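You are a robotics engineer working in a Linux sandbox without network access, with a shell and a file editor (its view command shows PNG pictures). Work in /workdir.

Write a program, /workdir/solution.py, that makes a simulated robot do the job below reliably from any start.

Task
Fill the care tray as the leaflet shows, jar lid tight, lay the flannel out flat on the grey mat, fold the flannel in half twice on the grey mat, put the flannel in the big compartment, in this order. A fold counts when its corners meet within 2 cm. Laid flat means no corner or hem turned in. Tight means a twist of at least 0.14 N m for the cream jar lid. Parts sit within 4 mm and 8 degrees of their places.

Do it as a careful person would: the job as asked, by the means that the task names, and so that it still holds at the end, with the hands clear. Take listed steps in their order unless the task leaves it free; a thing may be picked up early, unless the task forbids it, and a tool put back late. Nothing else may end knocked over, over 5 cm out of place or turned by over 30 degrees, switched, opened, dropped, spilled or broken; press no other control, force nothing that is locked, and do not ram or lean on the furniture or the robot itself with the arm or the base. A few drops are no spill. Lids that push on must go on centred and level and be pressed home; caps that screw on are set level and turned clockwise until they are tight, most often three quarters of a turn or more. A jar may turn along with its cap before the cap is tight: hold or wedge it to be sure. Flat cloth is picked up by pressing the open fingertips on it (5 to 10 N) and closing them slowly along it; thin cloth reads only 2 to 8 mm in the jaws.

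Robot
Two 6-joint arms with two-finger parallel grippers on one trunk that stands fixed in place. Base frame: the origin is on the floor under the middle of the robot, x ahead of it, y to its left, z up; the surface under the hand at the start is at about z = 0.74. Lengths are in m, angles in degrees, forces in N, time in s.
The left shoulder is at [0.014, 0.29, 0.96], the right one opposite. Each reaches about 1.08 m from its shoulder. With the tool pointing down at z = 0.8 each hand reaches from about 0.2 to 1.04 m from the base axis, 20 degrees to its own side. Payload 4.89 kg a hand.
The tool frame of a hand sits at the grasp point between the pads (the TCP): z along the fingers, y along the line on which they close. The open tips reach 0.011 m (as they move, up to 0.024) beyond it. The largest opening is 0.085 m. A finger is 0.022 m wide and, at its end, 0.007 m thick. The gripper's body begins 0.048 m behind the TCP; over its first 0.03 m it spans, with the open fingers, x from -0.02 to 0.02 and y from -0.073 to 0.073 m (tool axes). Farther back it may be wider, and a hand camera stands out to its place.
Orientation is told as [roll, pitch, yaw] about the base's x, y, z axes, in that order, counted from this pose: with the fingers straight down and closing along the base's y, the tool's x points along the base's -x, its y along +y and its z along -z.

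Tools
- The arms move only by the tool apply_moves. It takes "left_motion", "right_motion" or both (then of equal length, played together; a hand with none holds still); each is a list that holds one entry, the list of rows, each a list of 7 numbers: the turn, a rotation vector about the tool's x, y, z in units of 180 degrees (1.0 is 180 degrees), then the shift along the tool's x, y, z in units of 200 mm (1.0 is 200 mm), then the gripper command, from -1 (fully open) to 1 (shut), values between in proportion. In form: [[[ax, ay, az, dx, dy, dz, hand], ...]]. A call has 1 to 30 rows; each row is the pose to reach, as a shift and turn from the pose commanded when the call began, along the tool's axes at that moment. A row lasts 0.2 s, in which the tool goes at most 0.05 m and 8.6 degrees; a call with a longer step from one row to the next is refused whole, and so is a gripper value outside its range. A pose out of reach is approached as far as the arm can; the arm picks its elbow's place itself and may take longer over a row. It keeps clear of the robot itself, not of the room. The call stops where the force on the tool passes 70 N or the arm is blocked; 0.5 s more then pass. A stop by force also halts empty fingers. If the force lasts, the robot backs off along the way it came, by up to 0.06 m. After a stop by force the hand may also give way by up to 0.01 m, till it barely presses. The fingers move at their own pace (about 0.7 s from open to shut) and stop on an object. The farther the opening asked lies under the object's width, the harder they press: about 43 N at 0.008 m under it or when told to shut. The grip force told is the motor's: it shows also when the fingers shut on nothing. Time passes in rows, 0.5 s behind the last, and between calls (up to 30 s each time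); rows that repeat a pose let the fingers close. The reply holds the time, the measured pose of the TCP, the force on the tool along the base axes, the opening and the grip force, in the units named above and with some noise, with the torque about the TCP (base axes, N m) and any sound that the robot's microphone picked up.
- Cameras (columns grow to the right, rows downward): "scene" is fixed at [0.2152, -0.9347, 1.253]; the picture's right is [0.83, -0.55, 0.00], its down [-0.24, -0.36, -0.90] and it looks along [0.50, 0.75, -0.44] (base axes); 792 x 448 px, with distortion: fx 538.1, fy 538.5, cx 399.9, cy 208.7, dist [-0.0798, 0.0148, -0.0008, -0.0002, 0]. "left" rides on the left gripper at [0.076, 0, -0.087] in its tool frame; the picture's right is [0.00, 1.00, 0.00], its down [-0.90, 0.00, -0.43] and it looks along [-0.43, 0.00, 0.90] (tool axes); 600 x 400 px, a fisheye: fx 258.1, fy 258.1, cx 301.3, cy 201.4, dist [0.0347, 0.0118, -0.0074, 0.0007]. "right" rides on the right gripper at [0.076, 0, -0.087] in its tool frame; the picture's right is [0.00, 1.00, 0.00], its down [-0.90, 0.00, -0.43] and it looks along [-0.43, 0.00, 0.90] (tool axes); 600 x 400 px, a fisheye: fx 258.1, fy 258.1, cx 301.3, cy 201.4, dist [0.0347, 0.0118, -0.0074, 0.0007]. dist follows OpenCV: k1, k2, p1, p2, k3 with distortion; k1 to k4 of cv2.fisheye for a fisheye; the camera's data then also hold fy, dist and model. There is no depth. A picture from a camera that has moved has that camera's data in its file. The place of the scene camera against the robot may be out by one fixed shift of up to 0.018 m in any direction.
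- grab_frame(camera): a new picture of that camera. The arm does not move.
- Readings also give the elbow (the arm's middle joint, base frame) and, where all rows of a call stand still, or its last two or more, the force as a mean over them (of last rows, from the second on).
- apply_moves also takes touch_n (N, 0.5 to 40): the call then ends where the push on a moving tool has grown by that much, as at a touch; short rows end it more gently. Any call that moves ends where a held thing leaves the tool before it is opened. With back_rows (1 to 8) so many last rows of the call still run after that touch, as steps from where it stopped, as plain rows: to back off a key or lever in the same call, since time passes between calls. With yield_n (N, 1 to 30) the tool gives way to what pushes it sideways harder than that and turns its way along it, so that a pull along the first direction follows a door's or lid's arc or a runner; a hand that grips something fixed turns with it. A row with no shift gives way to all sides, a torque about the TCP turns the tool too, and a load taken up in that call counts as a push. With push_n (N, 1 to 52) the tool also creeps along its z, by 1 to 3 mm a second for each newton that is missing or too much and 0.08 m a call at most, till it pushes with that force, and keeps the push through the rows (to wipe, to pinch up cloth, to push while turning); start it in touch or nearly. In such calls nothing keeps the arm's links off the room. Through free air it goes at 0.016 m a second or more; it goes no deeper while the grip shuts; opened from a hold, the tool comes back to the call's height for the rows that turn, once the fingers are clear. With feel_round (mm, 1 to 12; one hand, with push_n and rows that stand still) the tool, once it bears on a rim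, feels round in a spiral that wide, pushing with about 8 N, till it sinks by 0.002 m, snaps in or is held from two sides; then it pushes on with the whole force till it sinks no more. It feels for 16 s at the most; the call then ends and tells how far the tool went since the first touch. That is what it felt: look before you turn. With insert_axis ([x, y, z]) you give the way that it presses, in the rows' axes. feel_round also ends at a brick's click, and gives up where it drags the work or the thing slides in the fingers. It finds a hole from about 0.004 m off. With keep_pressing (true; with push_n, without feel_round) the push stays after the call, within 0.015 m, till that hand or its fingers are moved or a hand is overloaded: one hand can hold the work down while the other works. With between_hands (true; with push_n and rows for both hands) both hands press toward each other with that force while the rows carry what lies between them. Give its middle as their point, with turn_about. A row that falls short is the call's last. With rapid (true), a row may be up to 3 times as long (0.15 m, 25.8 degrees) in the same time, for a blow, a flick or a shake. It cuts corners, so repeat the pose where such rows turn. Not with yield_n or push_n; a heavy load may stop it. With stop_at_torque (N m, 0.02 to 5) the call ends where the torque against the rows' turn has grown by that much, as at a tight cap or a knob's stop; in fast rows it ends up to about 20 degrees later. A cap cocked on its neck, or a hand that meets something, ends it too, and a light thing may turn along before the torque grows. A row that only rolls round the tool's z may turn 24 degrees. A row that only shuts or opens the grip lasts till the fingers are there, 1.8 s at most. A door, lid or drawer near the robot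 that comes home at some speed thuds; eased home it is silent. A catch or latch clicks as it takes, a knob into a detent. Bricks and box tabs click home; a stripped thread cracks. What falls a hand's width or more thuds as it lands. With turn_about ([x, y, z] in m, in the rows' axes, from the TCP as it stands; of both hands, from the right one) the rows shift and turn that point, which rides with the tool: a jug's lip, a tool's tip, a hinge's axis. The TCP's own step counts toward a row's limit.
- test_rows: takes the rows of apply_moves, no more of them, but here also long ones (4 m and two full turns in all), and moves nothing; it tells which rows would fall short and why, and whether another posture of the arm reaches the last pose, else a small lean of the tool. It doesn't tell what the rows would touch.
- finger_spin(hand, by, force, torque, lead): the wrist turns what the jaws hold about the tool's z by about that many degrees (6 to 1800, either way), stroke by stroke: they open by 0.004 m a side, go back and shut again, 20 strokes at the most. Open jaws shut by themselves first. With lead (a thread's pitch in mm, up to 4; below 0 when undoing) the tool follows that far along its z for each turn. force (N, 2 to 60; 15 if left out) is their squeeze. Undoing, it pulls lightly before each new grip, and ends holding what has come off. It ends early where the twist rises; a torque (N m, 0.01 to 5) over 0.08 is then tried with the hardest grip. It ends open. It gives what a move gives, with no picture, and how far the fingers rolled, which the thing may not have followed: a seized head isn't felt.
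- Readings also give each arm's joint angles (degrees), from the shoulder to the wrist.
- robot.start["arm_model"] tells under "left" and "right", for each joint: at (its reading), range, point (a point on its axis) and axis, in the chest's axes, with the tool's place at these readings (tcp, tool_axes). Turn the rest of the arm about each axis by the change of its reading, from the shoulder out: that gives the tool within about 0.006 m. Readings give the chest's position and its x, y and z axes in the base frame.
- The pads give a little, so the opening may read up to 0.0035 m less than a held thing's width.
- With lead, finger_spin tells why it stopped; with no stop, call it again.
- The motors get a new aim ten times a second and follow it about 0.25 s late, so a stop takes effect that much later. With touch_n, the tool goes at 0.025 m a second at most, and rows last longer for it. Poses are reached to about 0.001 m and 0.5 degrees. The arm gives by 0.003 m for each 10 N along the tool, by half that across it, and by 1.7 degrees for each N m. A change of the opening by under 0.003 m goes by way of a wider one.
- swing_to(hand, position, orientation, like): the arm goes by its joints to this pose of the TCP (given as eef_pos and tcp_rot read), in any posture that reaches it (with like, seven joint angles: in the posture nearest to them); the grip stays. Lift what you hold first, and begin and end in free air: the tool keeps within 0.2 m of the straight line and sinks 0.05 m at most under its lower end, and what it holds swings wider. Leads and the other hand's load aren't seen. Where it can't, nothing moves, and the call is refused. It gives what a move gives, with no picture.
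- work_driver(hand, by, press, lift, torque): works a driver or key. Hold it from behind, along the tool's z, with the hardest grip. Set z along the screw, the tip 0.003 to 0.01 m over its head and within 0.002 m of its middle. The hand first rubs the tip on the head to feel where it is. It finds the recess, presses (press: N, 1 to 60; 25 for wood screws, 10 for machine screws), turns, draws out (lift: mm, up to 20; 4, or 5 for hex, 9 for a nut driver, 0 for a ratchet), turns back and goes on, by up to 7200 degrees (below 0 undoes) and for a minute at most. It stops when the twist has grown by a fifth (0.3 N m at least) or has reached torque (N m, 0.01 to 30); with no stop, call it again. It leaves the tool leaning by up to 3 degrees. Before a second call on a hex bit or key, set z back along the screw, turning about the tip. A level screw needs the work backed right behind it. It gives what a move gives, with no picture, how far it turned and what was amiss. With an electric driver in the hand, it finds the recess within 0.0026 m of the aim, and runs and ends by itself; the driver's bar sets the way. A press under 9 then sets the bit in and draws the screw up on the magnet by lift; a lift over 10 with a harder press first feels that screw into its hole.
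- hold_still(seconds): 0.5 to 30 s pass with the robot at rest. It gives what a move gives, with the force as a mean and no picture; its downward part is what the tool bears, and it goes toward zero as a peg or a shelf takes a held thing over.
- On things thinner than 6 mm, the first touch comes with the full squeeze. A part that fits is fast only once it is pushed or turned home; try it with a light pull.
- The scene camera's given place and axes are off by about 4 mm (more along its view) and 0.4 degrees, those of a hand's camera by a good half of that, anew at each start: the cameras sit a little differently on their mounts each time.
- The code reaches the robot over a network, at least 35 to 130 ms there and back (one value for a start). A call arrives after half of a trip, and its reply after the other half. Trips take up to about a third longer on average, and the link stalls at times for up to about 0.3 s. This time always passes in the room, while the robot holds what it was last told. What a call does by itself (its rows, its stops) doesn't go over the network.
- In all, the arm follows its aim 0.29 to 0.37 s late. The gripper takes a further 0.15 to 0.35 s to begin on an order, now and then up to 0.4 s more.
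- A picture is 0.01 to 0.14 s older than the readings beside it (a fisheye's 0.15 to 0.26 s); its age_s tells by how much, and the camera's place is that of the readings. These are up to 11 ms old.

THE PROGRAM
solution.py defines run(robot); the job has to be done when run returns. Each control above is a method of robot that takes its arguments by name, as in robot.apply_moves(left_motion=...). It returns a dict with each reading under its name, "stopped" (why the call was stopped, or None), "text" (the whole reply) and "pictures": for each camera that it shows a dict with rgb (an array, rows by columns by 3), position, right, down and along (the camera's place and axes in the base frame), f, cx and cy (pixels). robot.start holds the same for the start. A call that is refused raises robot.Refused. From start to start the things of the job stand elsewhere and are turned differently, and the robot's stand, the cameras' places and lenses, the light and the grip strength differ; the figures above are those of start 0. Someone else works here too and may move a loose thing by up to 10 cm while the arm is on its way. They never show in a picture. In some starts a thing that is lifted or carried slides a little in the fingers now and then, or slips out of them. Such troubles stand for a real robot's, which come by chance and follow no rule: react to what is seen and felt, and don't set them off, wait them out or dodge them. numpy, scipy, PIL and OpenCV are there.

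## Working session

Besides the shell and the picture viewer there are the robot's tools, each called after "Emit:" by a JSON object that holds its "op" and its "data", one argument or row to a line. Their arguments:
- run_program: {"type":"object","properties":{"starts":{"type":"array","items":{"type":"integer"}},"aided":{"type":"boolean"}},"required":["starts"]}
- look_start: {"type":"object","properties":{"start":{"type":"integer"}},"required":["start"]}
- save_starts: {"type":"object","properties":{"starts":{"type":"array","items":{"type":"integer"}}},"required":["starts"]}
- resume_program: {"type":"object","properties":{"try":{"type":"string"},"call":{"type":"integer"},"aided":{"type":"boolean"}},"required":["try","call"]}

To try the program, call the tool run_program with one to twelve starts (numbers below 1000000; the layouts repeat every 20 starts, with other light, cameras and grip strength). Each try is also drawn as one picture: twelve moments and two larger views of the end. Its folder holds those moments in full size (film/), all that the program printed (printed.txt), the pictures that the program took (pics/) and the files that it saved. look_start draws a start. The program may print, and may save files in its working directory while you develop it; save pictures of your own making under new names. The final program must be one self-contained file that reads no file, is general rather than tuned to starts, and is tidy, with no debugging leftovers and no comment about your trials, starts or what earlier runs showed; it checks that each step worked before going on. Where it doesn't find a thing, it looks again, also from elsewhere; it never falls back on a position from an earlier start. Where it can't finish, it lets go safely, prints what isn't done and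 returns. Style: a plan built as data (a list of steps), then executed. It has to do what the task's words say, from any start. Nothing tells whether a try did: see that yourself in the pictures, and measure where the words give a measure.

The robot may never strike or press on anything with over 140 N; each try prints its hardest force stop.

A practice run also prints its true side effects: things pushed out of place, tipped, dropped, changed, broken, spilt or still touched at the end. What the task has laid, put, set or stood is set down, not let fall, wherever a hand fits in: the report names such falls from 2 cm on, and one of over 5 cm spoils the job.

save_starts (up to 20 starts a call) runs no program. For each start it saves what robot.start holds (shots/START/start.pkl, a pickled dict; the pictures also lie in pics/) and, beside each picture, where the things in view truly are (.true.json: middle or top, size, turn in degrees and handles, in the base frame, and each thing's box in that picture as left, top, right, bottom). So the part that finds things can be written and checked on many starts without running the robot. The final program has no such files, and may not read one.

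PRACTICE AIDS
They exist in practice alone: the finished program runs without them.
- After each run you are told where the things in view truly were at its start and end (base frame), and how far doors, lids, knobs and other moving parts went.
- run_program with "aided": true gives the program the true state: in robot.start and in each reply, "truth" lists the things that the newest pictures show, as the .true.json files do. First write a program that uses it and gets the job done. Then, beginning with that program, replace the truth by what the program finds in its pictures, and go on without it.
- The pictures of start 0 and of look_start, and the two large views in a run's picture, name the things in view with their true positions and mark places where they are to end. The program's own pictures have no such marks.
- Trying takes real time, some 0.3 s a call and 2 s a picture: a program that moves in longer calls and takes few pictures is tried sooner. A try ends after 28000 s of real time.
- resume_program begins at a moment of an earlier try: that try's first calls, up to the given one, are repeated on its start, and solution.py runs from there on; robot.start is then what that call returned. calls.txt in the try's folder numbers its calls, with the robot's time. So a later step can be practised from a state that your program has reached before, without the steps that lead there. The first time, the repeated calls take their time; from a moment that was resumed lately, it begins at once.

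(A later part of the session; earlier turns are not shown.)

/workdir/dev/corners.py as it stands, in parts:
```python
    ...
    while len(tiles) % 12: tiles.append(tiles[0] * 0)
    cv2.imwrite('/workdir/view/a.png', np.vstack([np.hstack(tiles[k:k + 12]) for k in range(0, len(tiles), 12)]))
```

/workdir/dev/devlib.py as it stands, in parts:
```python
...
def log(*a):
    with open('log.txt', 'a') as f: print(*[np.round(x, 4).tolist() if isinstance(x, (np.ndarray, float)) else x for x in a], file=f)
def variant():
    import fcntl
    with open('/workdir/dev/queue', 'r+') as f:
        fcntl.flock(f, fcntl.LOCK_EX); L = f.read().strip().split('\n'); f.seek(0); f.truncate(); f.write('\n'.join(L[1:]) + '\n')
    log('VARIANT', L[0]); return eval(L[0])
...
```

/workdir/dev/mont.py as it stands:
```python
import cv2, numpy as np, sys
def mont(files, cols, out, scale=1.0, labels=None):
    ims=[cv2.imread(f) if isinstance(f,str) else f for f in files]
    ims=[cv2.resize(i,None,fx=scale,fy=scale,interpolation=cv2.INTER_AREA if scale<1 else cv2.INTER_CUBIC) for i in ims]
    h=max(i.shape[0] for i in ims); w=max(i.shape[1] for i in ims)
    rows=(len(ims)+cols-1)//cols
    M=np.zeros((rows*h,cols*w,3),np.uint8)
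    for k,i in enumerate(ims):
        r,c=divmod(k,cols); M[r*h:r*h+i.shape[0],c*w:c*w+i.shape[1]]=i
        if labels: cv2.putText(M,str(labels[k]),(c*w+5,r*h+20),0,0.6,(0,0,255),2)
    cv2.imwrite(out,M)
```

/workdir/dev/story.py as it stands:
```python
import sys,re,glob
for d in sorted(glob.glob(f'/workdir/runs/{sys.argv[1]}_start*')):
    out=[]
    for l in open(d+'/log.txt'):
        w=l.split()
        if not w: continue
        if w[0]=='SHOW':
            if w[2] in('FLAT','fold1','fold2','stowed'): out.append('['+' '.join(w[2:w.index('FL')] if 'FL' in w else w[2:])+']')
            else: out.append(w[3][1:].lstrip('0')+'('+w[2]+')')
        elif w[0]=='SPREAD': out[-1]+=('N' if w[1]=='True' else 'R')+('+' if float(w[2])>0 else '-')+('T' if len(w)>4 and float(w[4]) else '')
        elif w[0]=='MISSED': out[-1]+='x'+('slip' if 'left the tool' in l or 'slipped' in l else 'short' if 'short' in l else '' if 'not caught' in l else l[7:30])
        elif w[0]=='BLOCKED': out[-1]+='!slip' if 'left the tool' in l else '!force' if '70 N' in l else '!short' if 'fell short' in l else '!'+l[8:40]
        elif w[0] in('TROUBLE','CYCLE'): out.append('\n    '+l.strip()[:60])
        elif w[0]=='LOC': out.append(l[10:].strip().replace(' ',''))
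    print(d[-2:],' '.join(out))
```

Emit:
{"op": "run_program", "data": {
  "starts": [80,81,82,83,84,86,87,88,90,93,94,99],
  "aided": true
}}

```text
start 80: the program ran to its end; ended at 557 s after 223 calls; force stops 0; side effects: none; picture: runs/032_start80/film.png
truly, at the start (base frame, m): care tray middle [0.859, -0.38, 0.756], turned -175.0 degrees; black polish tin middle [0.532, -0.501, 0.751], turned 137.0 degrees; brown polish tin middle [0.39, -0.377, 0.751], turned -32.0 degrees; suede block middle [0.604, -0.298, 0.753], turned -93.0 degrees; horsehair brush middle [0.677, -0.524, 0.756], turned -179.0 degrees; shoe cream jar middle [0.682, -0.408, 0.762], turned 66.0 degrees; cream jar lid middle [0.658, -0.208, 0.747], turned -106.0 degrees; flannel middle [0.67, 0.299, 0.759], its own corners [[0.57, 0.282, 0.743], [0.67, 0.267, 0.741], [0.777, 0.274, 0.741], [0.64, 0.371, 0.741]], 24% lying open; grey mat top [0.628, 0.045, 0.742], turned -90.0 degrees; big compartment top [0.852, -0.308, 0.746], turned -175.0 degrees; leaflet middle [0.892, 0.071, 0.873], turned -89.0 degrees; heel block middle [0.517, -0.653, 0.754], turned -90.0 degrees; drying sachet middle [0.756, 0.475, 0.748], turned -90.0 degrees; heel trim middle [0.601, -0.653, 0.756], turned -90.0 degrees
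truly, at the end (base frame, m): care tray middle [0.859, -0.38, 0.756], turned -175.0 degrees; black polish tin middle [0.532, -0.501, 0.751], turned 137.0 degrees; brown polish tin middle [0.39, -0.377, 0.751], turned -32.0 degrees; suede block middle [0.604, -0.298, 0.753], turned -93.0 degrees; horsehair brush middle [0.677, -0.524, 0.756], turned -179.0 degrees; shoe cream jar middle [0.682, -0.408, 0.762], turned 66.0 degrees; cream jar lid middle [0.658, -0.208, 0.747], turned -106.0 degrees; flannel middle [0.856, -0.308, 0.753], its own corners [[0.793, -0.262, 0.766], [0.801, -0.246, 0.756], [0.786, -0.25, 0.747], [0.798, -0.239, 0.75]], 26% lying open; grey mat top [0.628, 0.045, 0.742], turned -90.0 degrees; big compartment top [0.852, -0.308, 0.746], turned -175.0 degrees; right blue pump middle [0.579, 0.586, 0.781], turned 180.0 degrees; left blue pump middle [0.668, 0.586, 0.781], turned 180.0 degrees; pulp toe form middle [0.756, 0.566, 0.755], turned -180.0 degrees; drying sachet middle [0.756, 0.475, 0.748], turned -90.0 degrees; leaflet middle [0.892, 0.071, 0.873], turned -89.0 degrees; heel tip middle [0.769, -0.653, 0.758], turned -90.0 degrees

start 81: the program ran to its end; ended at 672 s after 252 calls; force stops 0; side effects: none; picture: runs/032_start81/film.png
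truly, at the start (base frame, m): care tray middle [0.606, -0.196, 0.756], turned -88.0 degrees; black polish tin middle [0.585, -0.341, 0.751], turned -90.0 degrees; brown polish tin middle [0.746, -0.432, 0.751], turned 10.0 degrees; suede block middle [0.607, -0.442, 0.753], turned -165.0 degrees; horsehair brush middle [0.704, -0.35, 0.756], turned -16.0 degrees; shoe cream jar middle [0.825, -0.324, 0.762], turned 128.0 degrees; cream jar lid middle [0.521, -0.509, 0.747], turned -135.0 degrees; flannel middle [0.676, 0.332, 0.758], its own corners [[0.576, 0.344, 0.741], [0.675, 0.302, 0.741], [0.76, 0.264, 0.744], [0.683, 0.407, 0.741]], 25% lying open; grey mat top [0.678, 0.095, 0.742], turned -90.0 degrees; big compartment top [0.534, -0.199, 0.746], turned -88.0 degrees; leaflet middle [0.947, 0.12, 0.873], turned -90.0 degrees; heel trim middle [0.651, -0.603, 0.756], turned -90.0 degrees; heel lift middle [0.735, -0.603, 0.752], turned -90.0 degrees; heel block middle [0.567, -0.603, 0.754], turned -90.0 degrees; heel tip middle [0.819, -0.603, 0.758], turned -90.0 degrees; steel shank middle [0.618, -0.681, 0.772], turned -90.0 degrees
truly, at the end (base frame, m): care tray middle [0.606, -0.196, 0.756], turned -88.0 degrees; black polish tin middle [0.585, -0.341, 0.751], turned -90.0 degrees; brown polish tin middle [0.746, -0.432, 0.751], turned 10.0 degrees; suede block middle [0.607, -0.442, 0.753], turned -165.0 degrees; horsehair brush middle [0.704, -0.35, 0.756], turned -16.0 degrees; shoe cream jar middle [0.825, -0.324, 0.762], turned 128.0 degrees; cream jar lid middle [0.521, -0.509, 0.747], turned -135.0 degrees; flannel middle [0.634, 0.154, 0.744], its own corners [[0.812, 0.105, 0.745], [0.591, -0.011, 0.758], [0.454, 0.201, 0.743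], [0.68, 0.322, 0.741]], 97% lying open; grey mat top [0.678, 0.095, 0.742], turned -90.0 degrees; big compartment top [0.534, -0.199, 0.746], turned -88.0 degrees; right blue pump middle [0.629, 0.637, 0.781], turned -180.0 degrees; heel block middle [0.567, -0.603, 0.754], turned -90.0 degrees; left blue pump middle [0.718, 0.637, 0.781], turned -180.0 degrees; heel trim middle [0.651, -0.603, 0.756], turned -90.0 degrees; steel shank middle [0.618, -0.681, 0.772], turned -90.0 degrees; pulp toe form middle [0.806, 0.616, 0.755], turned -180.0 degrees

start 82: the program ran to its end; ended at 559 s after 217 calls; force stops 0; side effects: none; picture: runs/032_start82/film.png
truly, at the start (base frame, m): care tray middle [0.616, -0.1, 0.758], turned 161.0 degrees; black polish tin middle [0.573, -0.377, 0.751], turned 146.0 degrees; brown polish tin middle [0.844, -0.252, 0.751], turned 104.0 degrees; suede block middle [0.763, -0.36, 0.753], turned 151.0 degrees; horsehair brush middle [0.439, -0.371, 0.756], turned 132.0 degrees; shoe cream jar middle [0.774, -0.455, 0.762], turned -128.0 degrees; cream jar lid middle [0.693, -0.52, 0.747], turned 81.0 degrees; flannel middle [0.685, 0.362, 0.759], its own corners [[0.592, 0.398, 0.741], [0.68, 0.335, 0.741], [0.771, 0.292, 0.741], [0.693, 0.435, 0.741]], 23% lying open; grey mat top [0.678, 0.095, 0.742], turned -90.0 degrees; big compartment top [0.64, -0.032, 0.748], turned 161.0 degrees; heel trim middle [0.651, -0.603, 0.756], turned -90.0 degrees; heel lift middle [0.735, -0.603, 0.752], turned -90.0 degrees; heel tip middle [0.819, -0.603, 0.758], turned -90.0 degrees; heel block middle [0.567, -0.603, 0.754], turned -90.0 degrees; leaflet middle [0.947, 0.12, 0.873], turned -90.0 degrees
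truly, at the end (base frame, m): care tray middle [0.611, -0.284, 0.756], turned 159.0 degrees; black polish tin middle [0.553, -0.471, 0.752], turned 105.0 degrees; brown polish tin middle [0.844, -0.252, 0.751], turned 104.0 degrees; suede block middle [0.763, -0.36, 0.753], turned 151.0 degrees; horsehair brush middle [0.43, -0.383, 0.756], turned 118.0 degrees; shoe cream jar middle [0.774, -0.455, 0.762], turned -128.0 degrees; cream jar lid middle [0.693, -0.52, 0.747], turned 81.0 degrees; flannel middle [0.639, -0.22, 0.753], its own corners [[0.602, -0.132, 0.752], [0.606, -0.134, 0.747], [0.614, -0.141, 0.747], [0.608, -0.152, 0.763]], 25% lying open; grey mat top [0.678, 0.095, 0.742], turned -90.0 degrees; big compartment top [0.637, -0.217, 0.746], turned 159.0 degrees; right blue pump middle [0.629, 0.636, 0.781], turned 180.0 degrees; left blue pump middle [0.718, 0.636, 0.781], turned 180.0 degrees; pulp toe form middle [0.806, 0.616, 0.755], turned -180.0 degrees; heel trim middle [0.651, -0.603, 0.756], turned -90.0 degrees; drying sachet middle [0.806, 0.525, 0.748], turned -90.0 degrees; heel lift middle [0.735, -0.603, 0.752], turned -90.0 degrees

start 83: the program ran to its end; ended at 654 s after 244 calls; force stops 0; side effects: none; picture: runs/032_start83/film.png
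truly, at the start (base frame, m): care tray middle [0.682, -0.304, 0.756], turned -89.0 degrees; black polish tin middle [0.433, -0.412, 0.751], turned 48.0 degrees; brown polish tin middle [0.594, -0.578, 0.751], turned -95.0 degrees; suede block middle [0.701, -0.591, 0.753], turned 53.0 degrees; horsehair brush middle [0.735, -0.507, 0.756], turned -15.0 degrees; shoe cream jar middle [0.985, -0.354, 0.762], turned 102.0 degrees; cream jar lid middle [0.845, -0.573, 0.747], turned -156.0 degrees; flannel middle [0.737, 0.224, 0.757], its own corners [[0.638, 0.228, 0.744], [0.723, 0.189, 0.741], [0.832, 0.16, 0.743], [0.72, 0.274, 0.741]], 25% lying open; grey mat top [0.728, -0.005, 0.742], turned -90.0 degrees; big compartment top [0.61, -0.305, 0.746], turned -89.0 degrees; leaflet middle [0.992, 0.0, 0.873], turned -92.0 degrees; heel block middle [0.617, -0.703, 0.754], turned -90.0 degrees
truly, at the end (base frame, m): care tray middle [0.682, -0.304, 0.756], turned -89.0 degrees; black polish tin middle [0.433, -0.412, 0.751], turned 48.0 degrees; brown polish tin middle [0.594, -0.578, 0.751], turned -95.0 degrees; suede block middle [0.701, -0.591, 0.753], turned 53.0 degrees; horsehair brush middle [0.735, -0.507, 0.756], turned -15.0 degrees; shoe cream jar middle [0.985, -0.354, 0.762], turned 102.0 degrees; cream jar lid middle [0.845, -0.573, 0.747], turned -156.0 degrees; flannel middle [0.797, 0.044, 0.748], its own corners [[0.744, 0.185, 0.743], [0.732, -0.076, 0.747], [0.752, -0.097, 0.744], [0.749, 0.158, 0.753]], 46% lying open; grey mat top [0.728, -0.005, 0.742], turned -90.0 degrees; big compartment top [0.61, -0.305, 0.746], turned -89.0 degrees; right blue pump middle [0.679, 0.537, 0.781], turned -180.0 degrees; heel block middle [0.617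, -0.703, 0.754], turned -90.0 degrees; left blue pump middle [0.768, 0.537, 0.781], turned -180.0 degrees; heel trim middle [0.701, -0.703, 0.756], turned -90.0 degrees; steel shank middle [0.668, -0.781, 0.772], turned -90.0 degrees

start 84: the program ran to its end; ended at 638 s after 240 calls; force stops 0; side effects: none; picture: runs/032_start84/film.png
truly, at the start (base frame, m): care tray middle [0.743, -0.176, 0.756], turned -90.0 degrees; black polish tin middle [0.415, -0.23, 0.751], turned -91.0 degrees; brown polish tin middle [0.913, -0.408, 0.751], turned -96.0 degrees; suede block middle [0.819, -0.429, 0.753], turned -97.0 degrees; horsehair brush middle [0.484, -0.439, 0.756], turned -147.0 degrees; shoe cream jar middle [0.661, -0.383, 0.762], turned 11.0 degrees; cream jar lid middle [0.861, -0.339, 0.747], turned -174.0 degrees; flannel middle [0.73, 0.397, 0.753], its own corners [[0.619, 0.367, 0.747], [0.734, 0.355, 0.741], [0.838, 0.38, 0.741], [0.737, 0.518, 0.741]], 30% lying open; grey mat top [0.728, 0.145, 0.742], turned -90.0 degrees; big compartment top [0.671, -0.177, 0.746], turned -90.0 degrees; heel trim middle [0.701, -0.553, 0.756], turned -90.0 degrees; heel block middle [0.617, -0.553, 0.754], turned -90.0 degrees; heel lift middle [0.785, -0.553, 0.752], turned -90.0 degrees; leaflet middle [0.99, 0.155, 0.873], turned -89.0 degrees; heel tip middle [0.869, -0.553, 0.758], turned -90.0 degrees; steel shank middle [0.667, -0.631, 0.772], turned -90.0 degrees
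truly, at the end (base frame, m): care tray middle [0.743, -0.176, 0.756], turned -90.0 degrees; black polish tin middle [0.415, -0.23, 0.751], turned -91.0 degrees; brown polish tin middle [0.913, -0.408, 0.751], turned -96.0 degrees; suede block middle [0.819, -0.429, 0.753], turned -97.0 degrees; horsehair brush middle [0.484, -0.439, 0.756], turned -147.0 degrees; shoe cream jar middle [0.661, -0.383, 0.762], turned 11.0 degrees; cream jar lid middle [0.861, -0.339, 0.747], turned -174.0 degrees; flannel middle [0.712, 0.146, 0.744], its own corners [[0.581, 0.277, 0.743], [0.575, 0.018, 0.748], [0.833, 0.02, 0.764], [0.839, 0.253, 0.743]], 95% lying open; grey mat top [0.728, 0.145, 0.742], turned -90.0 degrees; big compartment top [0.671, -0.177, 0.746], turned -90.0 degrees; right blue pump middle [0.679, 0.686, 0.781], turned 180.0 degrees; heel block middle [0.617, -0.553, 0.754], turned -90.0 degrees; left blue pump middle [0.768, 0.686, 0.781], turned 180.0 degrees; heel trim middle [0.701, -0.553, 0.756], turned -90.0 degrees; steel shank middle [0.667, -0.631, 0.772], turned -90.0 degrees

start 86: the program ran to its end; ended at 650 s after 247 calls; force stops 0; side effects: none; picture: runs/032_start86/film.png
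truly, at the start (base frame, m): care tray middle [0.648, -0.305, 0.756], turned -90.0 degrees; black polish tin middle [0.65, -0.553, 0.751], turned -160.0 degrees; brown polish tin middle [0.491, -0.607, 0.751], turned 75.0 degrees; suede block middle [0.509, -0.496, 0.753], turned 22.0 degrees; horsehair brush middle [0.621, -0.475, 0.756], turned 12.0 degrees; shoe cream jar middle [0.887, -0.401, 0.762], turned 19.0 degrees; cream jar lid middle [0.359, -0.337, 0.747], turned 45.0 degrees; flannel middle [0.586, 0.249, 0.756], its own corners [[0.46, 0.221, 0.741], [0.575, 0.203, 0.741], [0.696, 0.224, 0.741], [0.538, 0.331, 0.741]], 33% lying open; grey mat top [0.628, -0.005, 0.742], turned -90.0 degrees; big compartment top [0.576, -0.305, 0.746], turned -90.0 degrees; heel block middle [0.517, -0.703, 0.754], turned -90.0 degrees; heel trim middle [0.601, -0.703, 0.756], turned -90.0 degrees; heel lift middle [0.685, -0.703, 0.752], turned -90.0 degrees; steel shank middle [0.568, -0.781, 0.772], turned -90.0 degrees; leaflet middle [0.897, 0.02, 0.873], turned -90.0 degrees; heel tip middle [0.769, -0.703, 0.758], turned -90.0 degrees
truly, at the end (base frame, m): care tray middle [0.648, -0.305, 0.756], turned -90.0 degrees; black polish tin middle [0.65, -0.553, 0.751], turned -160.0 degrees; brown polish tin middle [0.491, -0.607, 0.751], turned 75.0 degrees; suede block middle [0.509, -0.496, 0.753], turned 22.0 degrees; horsehair brush middle [0.621, -0.475, 0.756], turned 12.0 degrees; shoe cream jar middle [0.887, -0.401, 0.762], turned 19.0 degrees; cream jar lid middle [0.359, -0.337, 0.747], turned 45.0 degrees; flannel middle [0.577, -0.305, 0.751], its own corners [[0.522, -0.228, 0.747], [0.514, -0.253, 0.762], [0.51, -0.255, 0.765], [0.518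, -0.238, 0.749]], 28% lying open; grey mat top [0.628, -0.005, 0.742], turned -90.0 degrees; big compartment top [0.576, -0.305, 0.746], turned -90.0 degrees; right blue pump middle [0.579, 0.537, 0.781], turned -180.0 degrees; left blue pump middle [0.668, 0.537, 0.781], turned -180.0 degrees; pulp toe form middle [0.756, 0.516, 0.755], turned -180.0 degrees; drying sachet middle [0.756, 0.425, 0.748], turned -90.0 degrees; pulp toe form middle [0.756, 0.616, 0.755], turned -180.0 degrees; shoe stick middle [0.822, 0.515, 0.759], turned -180.0 degrees

start 87: the program ran to its end; ended at 663 s after 268 calls; force stops 0; side effects: none; picture: runs/032_start87/film.png
truly, at the start (base frame, m): care tray middle [0.727, -0.146, 0.757], turned 92.0 degrees; black polish tin middle [0.62, -0.344, 0.751], turned -111.0 degrees; brown polish tin middle [0.7, -0.468, 0.751], turned 133.0 degrees; suede block middle [0.858, -0.414, 0.753], turned 148.0 degrees; horsehair brush middle [0.727, -0.334, 0.756], turned -111.0 degrees; shoe cream jar middle [0.792, -0.475, 0.762], turned -89.0 degrees; cream jar lid middle [0.984, -0.24, 0.747], turned 120.0 degrees; flannel middle [0.827, 0.333, 0.757], its own corners [[0.725, 0.353, 0.742], [0.824, 0.304, 0.741], [0.917, 0.271, 0.741], [0.828, 0.426, 0.744]], 24% lying open; grey mat top [0.778, 0.095, 0.742], turned -90.0 degrees; big compartment top [0.799, -0.144, 0.747], turned 92.0 degrees
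truly, at the end (base frame, m): care tray middle [0.725, -0.192, 0.756], turned 90.0 degrees; black polish tin middle [0.62, -0.344, 0.751], turned -111.0 degrees; brown polish tin middle [0.7, -0.468, 0.751], turned 133.0 degrees; suede block middle [0.858, -0.414, 0.753], turned 148.0 degrees; horsehair brush middle [0.726, -0.341, 0.756], turned -111.0 degrees; shoe cream jar middle [0.792, -0.475, 0.762], turned -89.0 degrees; cream jar lid middle [0.984, -0.24, 0.747], turned 120.0 degrees; flannel middle [0.764, 0.1, 0.744], its own corners [[0.633, 0.233, 0.743], [0.894, 0.216, 0.743], [0.893, -0.021, 0.752], [0.629, -0.034, 0.744]], 96% lying open; grey mat top [0.778, 0.095, 0.742], turned -90.0 degrees; big compartment top [0.797, -0.192, 0.746], turned 90.0 degrees; right blue pump middle [0.729, 0.636, 0.781], turned 180.0 degrees; heel block middle [0.667, -0.603, 0.754], turned -90.0 degrees; heel trim middle [0.751, -0.603, 0.756], turned -90.0 degrees; left blue pump middle [0.818, 0.636, 0.781], turned 180.0 degrees

start 88: the program ran to its end; ended at 691 s after 259 calls; force stops 0; side effects: none; picture: runs/032_start88/film.png
truly, at the start (base frame, m): care tray middle [0.648, -0.155, 0.756], turned -90.0 degrees; black polish tin middle [0.351, -0.261, 0.751], turned 175.0 degrees; brown polish tin middle [0.476, -0.451, 0.751], turned 13.0 degrees; suede block middle [0.907, -0.282, 0.753], turned -49.0 degrees; horsehair brush middle [0.481, -0.357, 0.756], turned -178.0 degrees; shoe cream jar middle [0.652, -0.329, 0.762], turned 5.0 degrees; cream jar lid middle [0.625, -0.42, 0.747], turned 41.0 degrees; flannel middle [0.603, 0.386, 0.759], its own corners [[0.502, 0.413, 0.741], [0.597, 0.354, 0.741], [0.683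, 0.308, 0.743], [0.634, 0.463, 0.741]], 26% lying open; grey mat top [0.628, 0.145, 0.742], turned -90.0 degrees; big compartment top [0.576, -0.155, 0.746], turned -90.0 degrees; leaflet middle [0.897, 0.17, 0.873], turned -90.0 degrees
truly, at the end (base frame, m): care tray middle [0.648, -0.155, 0.756], turned -90.0 degrees; black polish tin middle [0.351, -0.261, 0.751], turned 175.0 degrees; brown polish tin middle [0.476, -0.451, 0.751], turned 13.0 degrees; suede block middle [0.907, -0.282, 0.753], turned -49.0 degrees; horsehair brush middle [0.481, -0.357, 0.756], turned -178.0 degrees; shoe cream jar middle [0.652, -0.329, 0.762], turned 5.0 degrees; cream jar lid middle [0.625, -0.42, 0.747], turned 41.0 degrees; flannel middle [0.577, -0.156, 0.752], its own corners [[0.517, -0.092, 0.76], [0.519, -0.105, 0.768], [0.516, -0.088, 0.747], [0.524, -0.096, 0.758]], 25% lying open; grey mat top [0.628, 0.145, 0.742], turned -90.0 degrees; big compartment top [0.576, -0.155, 0.746], turned -90.0 degrees; right blue pump middle [0.579, 0.686, 0.781], turned 180.0 degrees; left blue pump middle [0.668, 0.686, 0.781], turned 180.0 degrees; pulp toe form middle [0.756, 0.666, 0.755], turned -180.0 degrees; drying sachet middle [0.756, 0.575, 0.748], turned -90.0 degrees; pulp toe form middle [0.756, 0.766, 0.755], turned -180.0 degrees; shoe stick middle [0.823, 0.665, 0.759], turned -180.0 degrees

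start 90: the program ran to its end; ended at 656 s after 233 calls; force stops 0; side effects: none; picture: runs/032_start90/film.png
truly, at the start (base frame, m): care tray middle [0.682, -0.25, 0.756], turned -91.0 degrees; black polish tin middle [0.652, -0.46, 0.751], turned -117.0 degrees; brown polish tin middle [0.69, -0.56, 0.751], turned 166.0 degrees; suede block middle [0.899, -0.513, 0.753], turned -180.0 degrees; horsehair brush middle [0.393, -0.385, 0.756], turned 15.0 degrees; shoe cream jar middle [0.83, -0.396, 0.762], turned -109.0 degrees; cream jar lid middle [0.777, -0.49, 0.747], turned -97.0 degrees; flannel middle [0.735, 0.324, 0.756], its own corners [[0.634, 0.346, 0.744], [0.722, 0.289, 0.741], [0.829, 0.265, 0.741], [0.745, 0.393, 0.741]], 27% lying open; grey mat top [0.728, 0.045, 0.742], turned -90.0 degrees; big compartment top [0.61, -0.249, 0.746], turned -91.0 degrees; leaflet middle [0.991, 0.06, 0.873], turned -89.0 degrees; heel block middle [0.617, -0.653, 0.754], turned -90.0 degrees; heel trim middle [0.701, -0.653, 0.756], turned -90.0 degrees; drying sachet middle [0.856, 0.475, 0.748], turned -90.0 degrees; heel lift middle [0.785, -0.653, 0.752], turned -90.0 degrees
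truly, at the end (base frame, m): care tray middle [0.682, -0.25, 0.756], turned -91.0 degrees; black polish tin middle [0.652, -0.46, 0.751], turned -117.0 degrees; brown polish tin middle [0.69, -0.56, 0.751], turned 166.0 degrees; suede block middle [0.899, -0.513, 0.753], turned -180.0 degrees; horsehair brush middle [0.393, -0.385, 0.756], turned 15.0 degrees; shoe cream jar middle [0.83, -0.396, 0.762], turned -109.0 degrees; cream jar lid middle [0.777, -0.49, 0.747], turned -97.0 degrees; flannel middle [0.768, 0.143, 0.746], its own corners [[0.638, 0.27, 0.745], [0.86, 0.189, 0.757], [0.837, -0.033, 0.75], [0.826, 0.218, 0.747]], 48% lying open; grey mat top [0.728, 0.045, 0.742], turned -90.0 degrees; big compartment top [0.61, -0.249, 0.746], turned -91.0 degrees; right blue pump middle [0.679, 0.586, 0.781], turned 180.0 degrees; heel block middle [0.617, -0.653, 0.754], turned -90.0 degrees; left blue pump middle [0.768, 0.586, 0.781], turned 180.0 degrees; heel trim middle [0.701, -0.653, 0.756], turned -90.0 degrees; steel shank middle [0.667, -0.731, 0.772], turned -90.0 degrees

start 93: the program ran to its end; ended at 655 s after 245 calls; force stops 0; side effects: none; picture: runs/032_start93/film.png
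truly, at the start (base frame, m): care tray middle [0.6, -0.192, 0.758], turned -179.0 degrees; black polish tin middle [0.468, -0.418, 0.751], turned -2.0 degrees; brown polish tin middle [0.605, -0.572, 0.751], turned -69.0 degrees; suede block middle [0.855, -0.481, 0.753], turned 122.0 degrees; horsehair brush middle [0.34, -0.486, 0.756], turned 97.0 degrees; shoe cream jar middle [0.363, -0.271, 0.762], turned 12.0 degrees; cream jar lid middle [0.848, -0.35, 0.747], turned -7.0 degrees; flannel middle [0.593, 0.267, 0.757], its own corners [[0.487, 0.288, 0.746], [0.58, 0.233, 0.741], [0.673, 0.193, 0.741], [0.605, 0.34, 0.742]], 25% lying open; grey mat top [0.628, -0.005, 0.742], turned -90.0 degrees; big compartment top [0.599, -0.12, 0.749], turned -179.0 degrees
truly, at the end (base frame, m): care tray middle [0.596, -0.362, 0.756], turned 180.0 degrees; black polish tin middle [0.468, -0.418, 0.751], turned -2.0 degrees; brown polish tin middle [0.605, -0.572, 0.751], turned -69.0 degrees; suede block middle [0.855, -0.481, 0.753], turned 122.0 degrees; horsehair brush middle [0.34, -0.486, 0.756], turned 97.0 degrees; shoe cream jar middle [0.363, -0.271, 0.762], turned 12.0 degrees; cream jar lid middle [0.848, -0.35, 0.747], turned -7.0 degrees; flannel middle [0.607, 0.003, 0.744], its own corners [[0.473, -0.125, 0.743], [0.481, 0.137, 0.751], [0.744, 0.134, 0.745], [0.726, -0.123, 0.743]], 98% lying open; grey mat top [0.628, -0.005, 0.742], turned -90.0 degrees; big compartment top [0.596, -0.29, 0.746], turned 180.0 degrees; right blue pump middle [0.579, 0.536, 0.781], turned 180.0 degrees; left blue pump middle [0.668, 0.536, 0.781], turned 180.0 degrees; heel block middle [0.517, -0.703, 0.754], turned -90.0 degrees; heel trim middle [0.601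, -0.703, 0.756], turned -90.0 degrees; pulp toe form middle [0.756, 0.516, 0.755], turned -180.0 degrees; drying sachet middle [0.756, 0.425, 0.748], turned -90.0 degrees

start 94: the program ran to its end; ended at 583 s after 225 calls; force stops 0; side effects: none; picture: runs/032_start94/film.png
truly, at the start (base frame, m): care tray middle [0.73, -0.163, 0.756], turned -90.0 degrees; black polish tin middle [0.513, -0.265, 0.751], turned -98.0 degrees; brown polish tin middle [0.512, -0.367, 0.751], turned -177.0 degrees; suede block middle [0.683, -0.38, 0.753], turned 38.0 degrees; horsehair brush middle [0.782, -0.412, 0.756], turned 45.0 degrees; shoe cream jar middle [0.606, -0.4, 0.762], turned 75.0 degrees; cream jar lid middle [0.875, -0.317, 0.747], turned -125.0 degrees; flannel middle [0.715, 0.414, 0.756], its own corners [[0.634, 0.448, 0.749], [0.708, 0.386, 0.741], [0.797, 0.343, 0.741], [0.729, 0.5, 0.741]], 24% lying open; grey mat top [0.728, 0.145, 0.742], turned -90.0 degrees; big compartment top [0.658, -0.163, 0.746], turned -90.0 degrees; heel block middle [0.617, -0.553, 0.754], turned -90.0 degrees; heel trim middle [0.701, -0.553, 0.756], turned -90.0 degrees
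truly, at the end (base frame, m): care tray middle [0.73, -0.163, 0.756], turned -90.0 degrees; black polish tin middle [0.513, -0.265, 0.751], turned -98.0 degrees; brown polish tin middle [0.512, -0.367, 0.751], turned -177.0 degrees; suede block middle [0.683, -0.38, 0.753], turned 38.0 degrees; horsehair brush middle [0.782, -0.412, 0.756], turned 45.0 degrees; shoe cream jar middle [0.606, -0.4, 0.762], turned 75.0 degrees; cream jar lid middle [0.875, -0.317, 0.747], turned -125.0 degrees; flannel middle [0.667, -0.164, 0.753], its own corners [[0.614, -0.091, 0.749], [0.614, -0.098, 0.753], [0.615, -0.122, 0.766], [0.625, -0.091, 0.747]], 25% lying open; grey mat top [0.728, 0.145, 0.742], turned -90.0 degrees; big compartment top [0.658, -0.163, 0.746], turned -90.0 degrees; right blue pump middle [0.679, 0.686, 0.781], turned 180.0 degrees; left blue pump middle [0.768, 0.686, 0.781], turned 180.0 degrees; heel trim middle [0.701, -0.553, 0.756], turned -90.0 degrees; heel block middle [0.617, -0.553, 0.754], turned -90.0 degrees; heel lift middle [0.785, -0.553, 0.752], turned -90.0 degrees; leaflet middle [0.995, 0.161, 0.873], turned -90.0 degrees

start 99: the program ran to its end; ended at 624 s after 250 calls; force stops 2, the hardest at 97 N; side effects: none; picture: runs/032_start99/film.png
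truly, at the start (base frame, m): care tray middle [0.648, -0.22, 0.756], turned -84.0 degrees; black polish tin middle [0.695, -0.469, 0.751], turned -169.0 degrees; brown polish tin middle [0.421, -0.46, 0.751], turned -69.0 degrees; suede block middle [0.526, -0.427, 0.753], turned 24.0 degrees; horsehair brush middle [0.658, -0.374, 0.756], turned -9.0 degrees; shoe cream jar middle [0.979, -0.403, 0.762], turned 26.0 degrees; cream jar lid middle [0.909, -0.298, 0.747], turned 6.0 degrees; flannel middle [0.725, 0.369, 0.761], its own corners [[0.63, 0.385, 0.742], [0.717, 0.334, 0.741], [0.833, 0.337, 0.741], [0.717, 0.443, 0.741]], 24% lying open; grey mat top [0.678, 0.095, 0.742], turned -90.0 degrees; big compartment top [0.577, -0.227, 0.746], turned -84.0 degrees; leaflet middle [0.947, 0.12, 0.873], turned -90.0 degrees; heel block middle [0.567, -0.603, 0.754], turned -90.0 degrees
truly, at the end (base frame, m): care tray middle [0.648, -0.22, 0.756], turned -84.0 degrees; black polish tin middle [0.695, -0.469, 0.751], turned -169.0 degrees; brown polish tin middle [0.421, -0.46, 0.751], turned -69.0 degrees; suede block middle [0.526, -0.427, 0.753], turned 24.0 degrees; horsehair brush middle [0.658, -0.374, 0.756], turned -9.0 degrees; shoe cream jar middle [0.979, -0.403, 0.762], turned 26.0 degrees; cream jar lid middle [0.909, -0.298, 0.747], turned 6.0 degrees; flannel middle [0.608, 0.127, 0.755], its own corners [[0.55, -0.017, 0.761], [0.643, 0.161, 0.745], [0.609, 0.295, 0.761], [0.651, 0.143, 0.743]], 24% lying open; grey mat top [0.678, 0.095, 0.742], turned -90.0 degrees; big compartment top [0.577, -0.227, 0.746], turned -84.0 degrees; right blue pump middle [0.629, 0.637, 0.781], turned -180.0 degrees; heel block middle [0.567, -0.603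, 0.754], turned -90.0 degrees; left blue pump middle [0.718, 0.637, 0.781], turned -180.0 degrees; heel trim middle [0.651, -0.603, 0.756], turned -90.0 degrees; steel shank middle [0.618, -0.681, 0.772], turned -90.0 degrees; pulp toe form middle [0.806, 0.616, 0.755], turned -180.0 degrees
```

```bash
cd /workdir; python3 dev/story.py 032
```

```text
80 
    CYCLE .25(inf) .42(5.7)x .42(10.1) .30(4.3)R+ .33(8.5)R+ .36(8.4)R+ .36(9.4) .34(3.4)R+ .80(3.7)N- .92(2.0)N+ .95(3.6)N-T .96(1.2)N- [FLAT s1.03 o0.97] [[134,2,3],[128,-2,-5],[-133,-2,2],[-129,2,0]][268.0,133.0] [fold1 s0.53 o0.50 gap 5 10] [[7,-4,8],[1,-2,0],[-2,4,-9],[-6,1,0]][137.0,136.0] [fold2 s0.27 o0.25 gap 20] [[-13,2,11],[3,-7,1],[-1,9,-8],[10,-4,-5]][148.0,142.0] [stowed s0.31 o0.26 gap 28]
81 
    CYCLE .26(inf) .46(6.0)R+ .63(1.3)N- 1.00(iron6,11,4,5) 1.00(iron5,11,1,5) 1.00(2.2)N+ 1.03(iron4,9,3,5)xslip [FLAT s1.04 o1.00] [[132,-1,0],[-134,1,-2],[-131,2,1],[133,-1,2]][270.0,133.0] [fold1 s0.54 o0.51 gap 2 4] [[3,3,0],[4,-4,-1],[-6,1,-1],[-1,-1,4]][135.0,134.0] [fold2 s0.27 o0.26 gap 11] [[4,-2,2],[3,1,-2],[3,2,-4],[-10,-1,4]][137.0,136.0] [stowed s0.28 o0.25 gap 16] 
    CYCLE .27(inf) .20(8.8) .48(6.1)R+ .61(5.8)R+ .88(3.9)N- .95(3.6)N+ .99(iron8,9,3,13) 1.00(iron4,2,1,12) .99(1.4)N-T 
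    TROUBLE the flannel does not lie flat
82 
    CYCLE .23(inf) .40(6.1)R+ .66(1.0)N- [FLAT s1.01 o0.97] [[-135,2,-1],[-128,-1,-2],[136,-3,1],[127,1,2]][266.0,131.0] [fold1 s0.53 o0.50 gap 8 9] [[-4,3,-5],[0,0,0],[6,1,2],[-1,-3,2]][137.0,134.0] [fold2 s0.28 o0.26 gap 12] [[10,1,-6],[7,-2,2],[-4,4,2],[-14,-3,0]][136.0,136.0] [stowed s0.27 o0.25 gap 26] 
    CYCLE .27(inf) .24(5.9) .49(5.4)R+ .74(2.2)N- 1.01(iron6,4,1,7) [FLAT s1.02 o0.96] [[137,-1,-5],[-128,0,-1],[-135,2,-1],[127,-1,6]][268.0,130.0] [fold1 s0.52 o0.50 gap 7 15] [[10,11,-4],[5,-2,-5],[-19,-6,-2],[4,-3,9]][136.0,139.0] [fold2 s0.28 o0.26 gap 34] [[5,8,0],[5,4,-5],[2,-6,-5],[-11,-6,11]][137.0,141.0] [stowed s0.28 o0.25 gap 24]
83 
    CYCLE .26(inf) .38(7.5)R+ .56(4.5)R+ .90(1.6)N- .96(3.2)N+ .94(1.1)N-T 1.01(1.6)N+ 1.01(iron9,5,8,6) [FLAT s1.01 o0.96] [[138,2,2],[-123,1,6],[-133,5,-8],[119,-8,-1]][269.0,131.0] [fold1 s0.53 o0.50 gap 17 21] [[4,-1,8],[-5,6,-7],[2,5,-7],[-1,-10,7]][134.0,134.0] [fold2 s0.27 o0.25 gap 21] 
    TROUBLE stopped in row 1 (right hand): the held thing left t 
    CYCLE .26(inf) .37(2.6)R+ .47(5.3)R+ .52(4.2)R+ .53(4.3)R+ .48(4.0)R+ 
    TROUBLE the flannel does not lie flat
84 
    CYCLE .32(5.3)R+ .99(0.7)N- 1.04(iron4,1,12,5) [FLAT s1.04 o0.99] [[-135,-1,-2],[-131,-1,0],[134,2,5],[132,0,-2]][270.0,133.0] [fold1 s0.54 o0.51 gap 4 7] 
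    TROUBLE stopped in row 4 (right hand): the held thing left t 
    CYCLE .49(13.3) .42(4.7)R+ .53(1.2)R+ .97(3.2)N- 1.01(iron5,16,3,12) .94(iron0,22,4,2) .95(2.4)N+ .99(iron7,19,11,5) 1.00(iron1,14,10,6) .96(iron0,9,8,10) .97(iron0,6,5,5) .91(2.0)N+T .97(0.9)N- 1.00(iron8,2,14,16)xslip 1.01(iron7,3,17,6)xslip 
    TROUBLE the flannel does not lie flat
86 
    CYCLE .34(15.5) .43(4.8)R+ .48(2.7)R+ .98(0.5)N- 1.02(iron0,1,3,7) [FLAT s1.03 o0.97] [[134,0,-1],[-133,2,-4],[-132,0,4],[131,-2,1]][267.0,131.0] [fold1 s0.53 o0.51 gap 4 8] [[7,4,3],[-7,5,0],[-4,-5,-8],[3,-4,7]][140.0,132.0] [fold2 s0.28 o0.26 gap 17] [[5,-2,4],[1,3,-1],[1,3,-8],[-8,-4,6]][138.0,137.0] [stowed s0.28 o0.26 gap 18] 
    CYCLE .28(inf) .40(7.4)R+ .47(5.6)R+ .97(0.7)N- 1.01(iron2,5,6,7) .96(0.7)N- [FLAT s1.01 o0.96] [[-135,1,-3],[131,-3,-2],[135,2,1],[-130,1,3]][267.0,130.0] [fold1 s0.52 o0.48 gap 7 8] [[15,-10,-6],[-5,3,6],[-3,3,8],[-7,5,-6]][141.0,136.0] [fold2 s0.28 o0.27 gap 27] [[16,-5,-9],[-10,2,6],[-12,5,9],[6,-2,-7]][143.0,147.0] [stowed s0.31 o0.28 gap 34]
87 
    CYCLE .25(inf) .40(4.5)R+ .67(0.4)N- 1.03(iron3,1,17,3) 1.04(iron3,0,14,0) 1.04(1.5)N+ 1.00(iron6,4,21,2) 1.00(iron1,6,18,2) 1.00(0.5)N- 1.03(iron1,1,18,1) 1.03(2.3)N+ 1.00(iron7,6,15,6) .99(iron4,6,13,2) .98(0.4)N- 1.04(iron3,1,13,3) 1.04(iron2,0,11,4) 1.03(1.7)N+ 1.00(iron5,6,16,7) 1.00(iron4,5,19,4) 1.00(0.7)N- 1.04(iron2,1,18,2) 1.04(2.1)N+ 1.00(iron5,7,15,5) .99(iron1,7,16,3) .99(0.6)N- 
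    TROUBLE the flannel does not lie flat
88 
    CYCLE .27(inf) .41(7.1)R+ .83(4.1)N- .83(4.3)N+ .88(3.7)xshort .81(1.9)N- .98(3.5)N+ [FLAT s1.01 o0.97] [[133,2,2],[-131,-1,4],[-134,-2,-2],[132,1,-2]][268.0,133.0] [fold1 s0.53 o0.51 gap 4 6] [[-4,-1,7],[-5,5,-2],[3,-3,-1],[6,-1,-2]][139.0,134.0] [fold2 s0.27 o0.26 gap 12] [[-11,3,4],[5,0,-3],[-1,3,0],[6,-6,-2]][139.0,137.0] [stowed s0.28 o0.25 gap 20] 
    CYCLE .28(inf) .30(5.0) .45(6.9)R+ .82(2.2)N- 1.01(iron1,4,3,10) [FLAT s1.02 o0.96] [[135,0,-4],[128,2,6],[-133,3,3],[-130,-5,-4]][266.0,132.0] [fold1 s0.53 o0.49 gap 11 12] [[6,2,-3],[3,-2,11],[-3,5,-10],[-6,-5,1]][136.0,135.0] [fold2 s0.27 o0.26 gap 23] [[3,2,2],[-10,0,10],[7,3,-11],[-1,-5,0]][138.0,135.0] [stowed s0.28 o0.25 gap 27]
90 
    CYCLE .28(inf) .27(6.6) .32(6.9)R+ .44(8.1)R+ .48(4.6)R+ .50(5.4)R+ .47(3.6)R+ .48(6.2)R+ .50(5.6)R+ .50(5.5)R+ .49(5.7)R+ .49(5.5)R+ .45(4.3)R+ .47(8.0)R+ .49(7.7)R+ 
    TROUBLE the flannel does not lie flat
93 
    CYCLE .25(inf) .34(2.9)R+ .59(2.7)R+ 1.02(1.9)x .97(4.8)N- .98(2.2)N+ .99(iron5,6,10,9) [FLAT s1.03 o0.97] [[132,0,0],[129,2,-1],[-136,-1,-1],[-125,-1,1]][269.0,132.0] [fold1 s0.53 o0.50 gap 4 10] [[2,-5,2],[7,2,2],[2,1,-2],[-11,2,-3]][136.0,133.0] [fold2 s0.27 o0.26 gap 19] [[-7,-2,-1],[6,-4,3],[2,4,4],[0,2,-5]][146.0,138.0] [stowed s0.30 o0.25 gap 13] 
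    CYCLE .29(inf) .33(5.5)R+ .66(5.4)R+ .95(3.1)N- 1.00(iron5,5,3,14)xslip 1.03(iron10,4,2,11) 1.02(iron6,2,0,11) 1.02(2.7)N+ 
    TROUBLE the flannel does not lie flat
94 
    CYCLE .25(inf) .39(6.4)R+ .50(1.7)R+ 1.01(1.8)N- .98(2.4)N+ .98(1.8)N- 1.03(iron2,11,14,3) .98(iron2,8,13,3) .97(3.0)xshort .42(5.9)R+ .60(3.0)R+ .96(4.4)N- .92(1.6)N+ [FLAT s1.02 o0.97] [[-134,4,-5],[130,3,-6],[129,-10,7],[-125,3,2]][267.0,132.0] [fold1 s0.52 o0.50 gap 10 18] [[11,6,-4],[9,6,-2],[2,-9,13],[-22,-3,-5]][135.0,132.0] [fold2 s0.27 o0.25 gap 33] [[9,4,-5],[2,3,-1],[-22,-1,12],[11,-6,-7]][139.0,137.0] [stowed s0.28 o0.25 gap 37]
99 
    CYCLE .25(inf) .27(4.6) .43(3.6)R+ .60(2.3)R+ 1.01(3.7)N- 1.02(iron7,2,11,13) [FLAT s1.02 o0.97] [[133,4,6],[128,-8,4],[-136,4,-6],[-125,1,-3]][267.0,132.0] [fold1 s0.53 o0.50 gap 11 13] [[2,5,3],[1,-11,0],[8,2,0],[-11,4,-4]][136.0,132.0] [fold2 s0.27 o0.25 gap 19] [[-18,12,-2],[9,-23,4],[13,4,2],[-4,7,-4]][141.0,142.0] [stowed s0.30 o0.26 gap 44] 
    CYCLE .29(inf) .32(6.0)xslip!short!slip .29(7.1)xslip .29(7.3) .30(6.8)xslip .31(5.8)xslip .24(7.6)xslip .24(15.0)xstopped in row 4 (left !AGAIN stopped in row 3 (left han 
    TROUBLE the flannel does not lie flat
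```

```bash
cd /workdir; cat > dev/tagged.py <<'EOF'
import sys, glob; sys.path.insert(0,'/workdir/dev')
from mont import *
# usage: tagged.py RUN cols scale crop tag1,tag2 [starts]
ims=[]; lab=[]; c=int(sys.argv[4])
for d in sorted(glob.glob(f'/workdir/runs/{sys.argv[1]}_start*')):
    s=d.split('start')[-1]
    if len(sys.argv)>6 and s not in sys.argv[6].split(','): continue
    for k,l in enumerate(l.split() for l in open(d+'/log.txt') if l.startswith('SHOW')):
        if any(l[2].startswith(t) for t in sys.argv[5].split(',')):
            im=cv2.imread(d+'/c%02d.png'%k); o=im[c:400-c,c:400-c].copy()
            if c: cv2.putText(o,' '.join(l[2:l.index('FL')] if 'FL' in l else l[2:]).replace(' s0',' ').replace(' o0',' '),(3,o.shape[0]-5),0,0.45,(255,255,255),1)
            ims.append(o); lab.append(f'{s}:{l[1]}')
mont(ims,int(sys.argv[2]),'/workdir/view/a.png',float(sys.argv[3]),lab)
EOF
python3 dev/tagged.py 032 8 1.0 85 fold2,stowed
```

```text
(no output)
```

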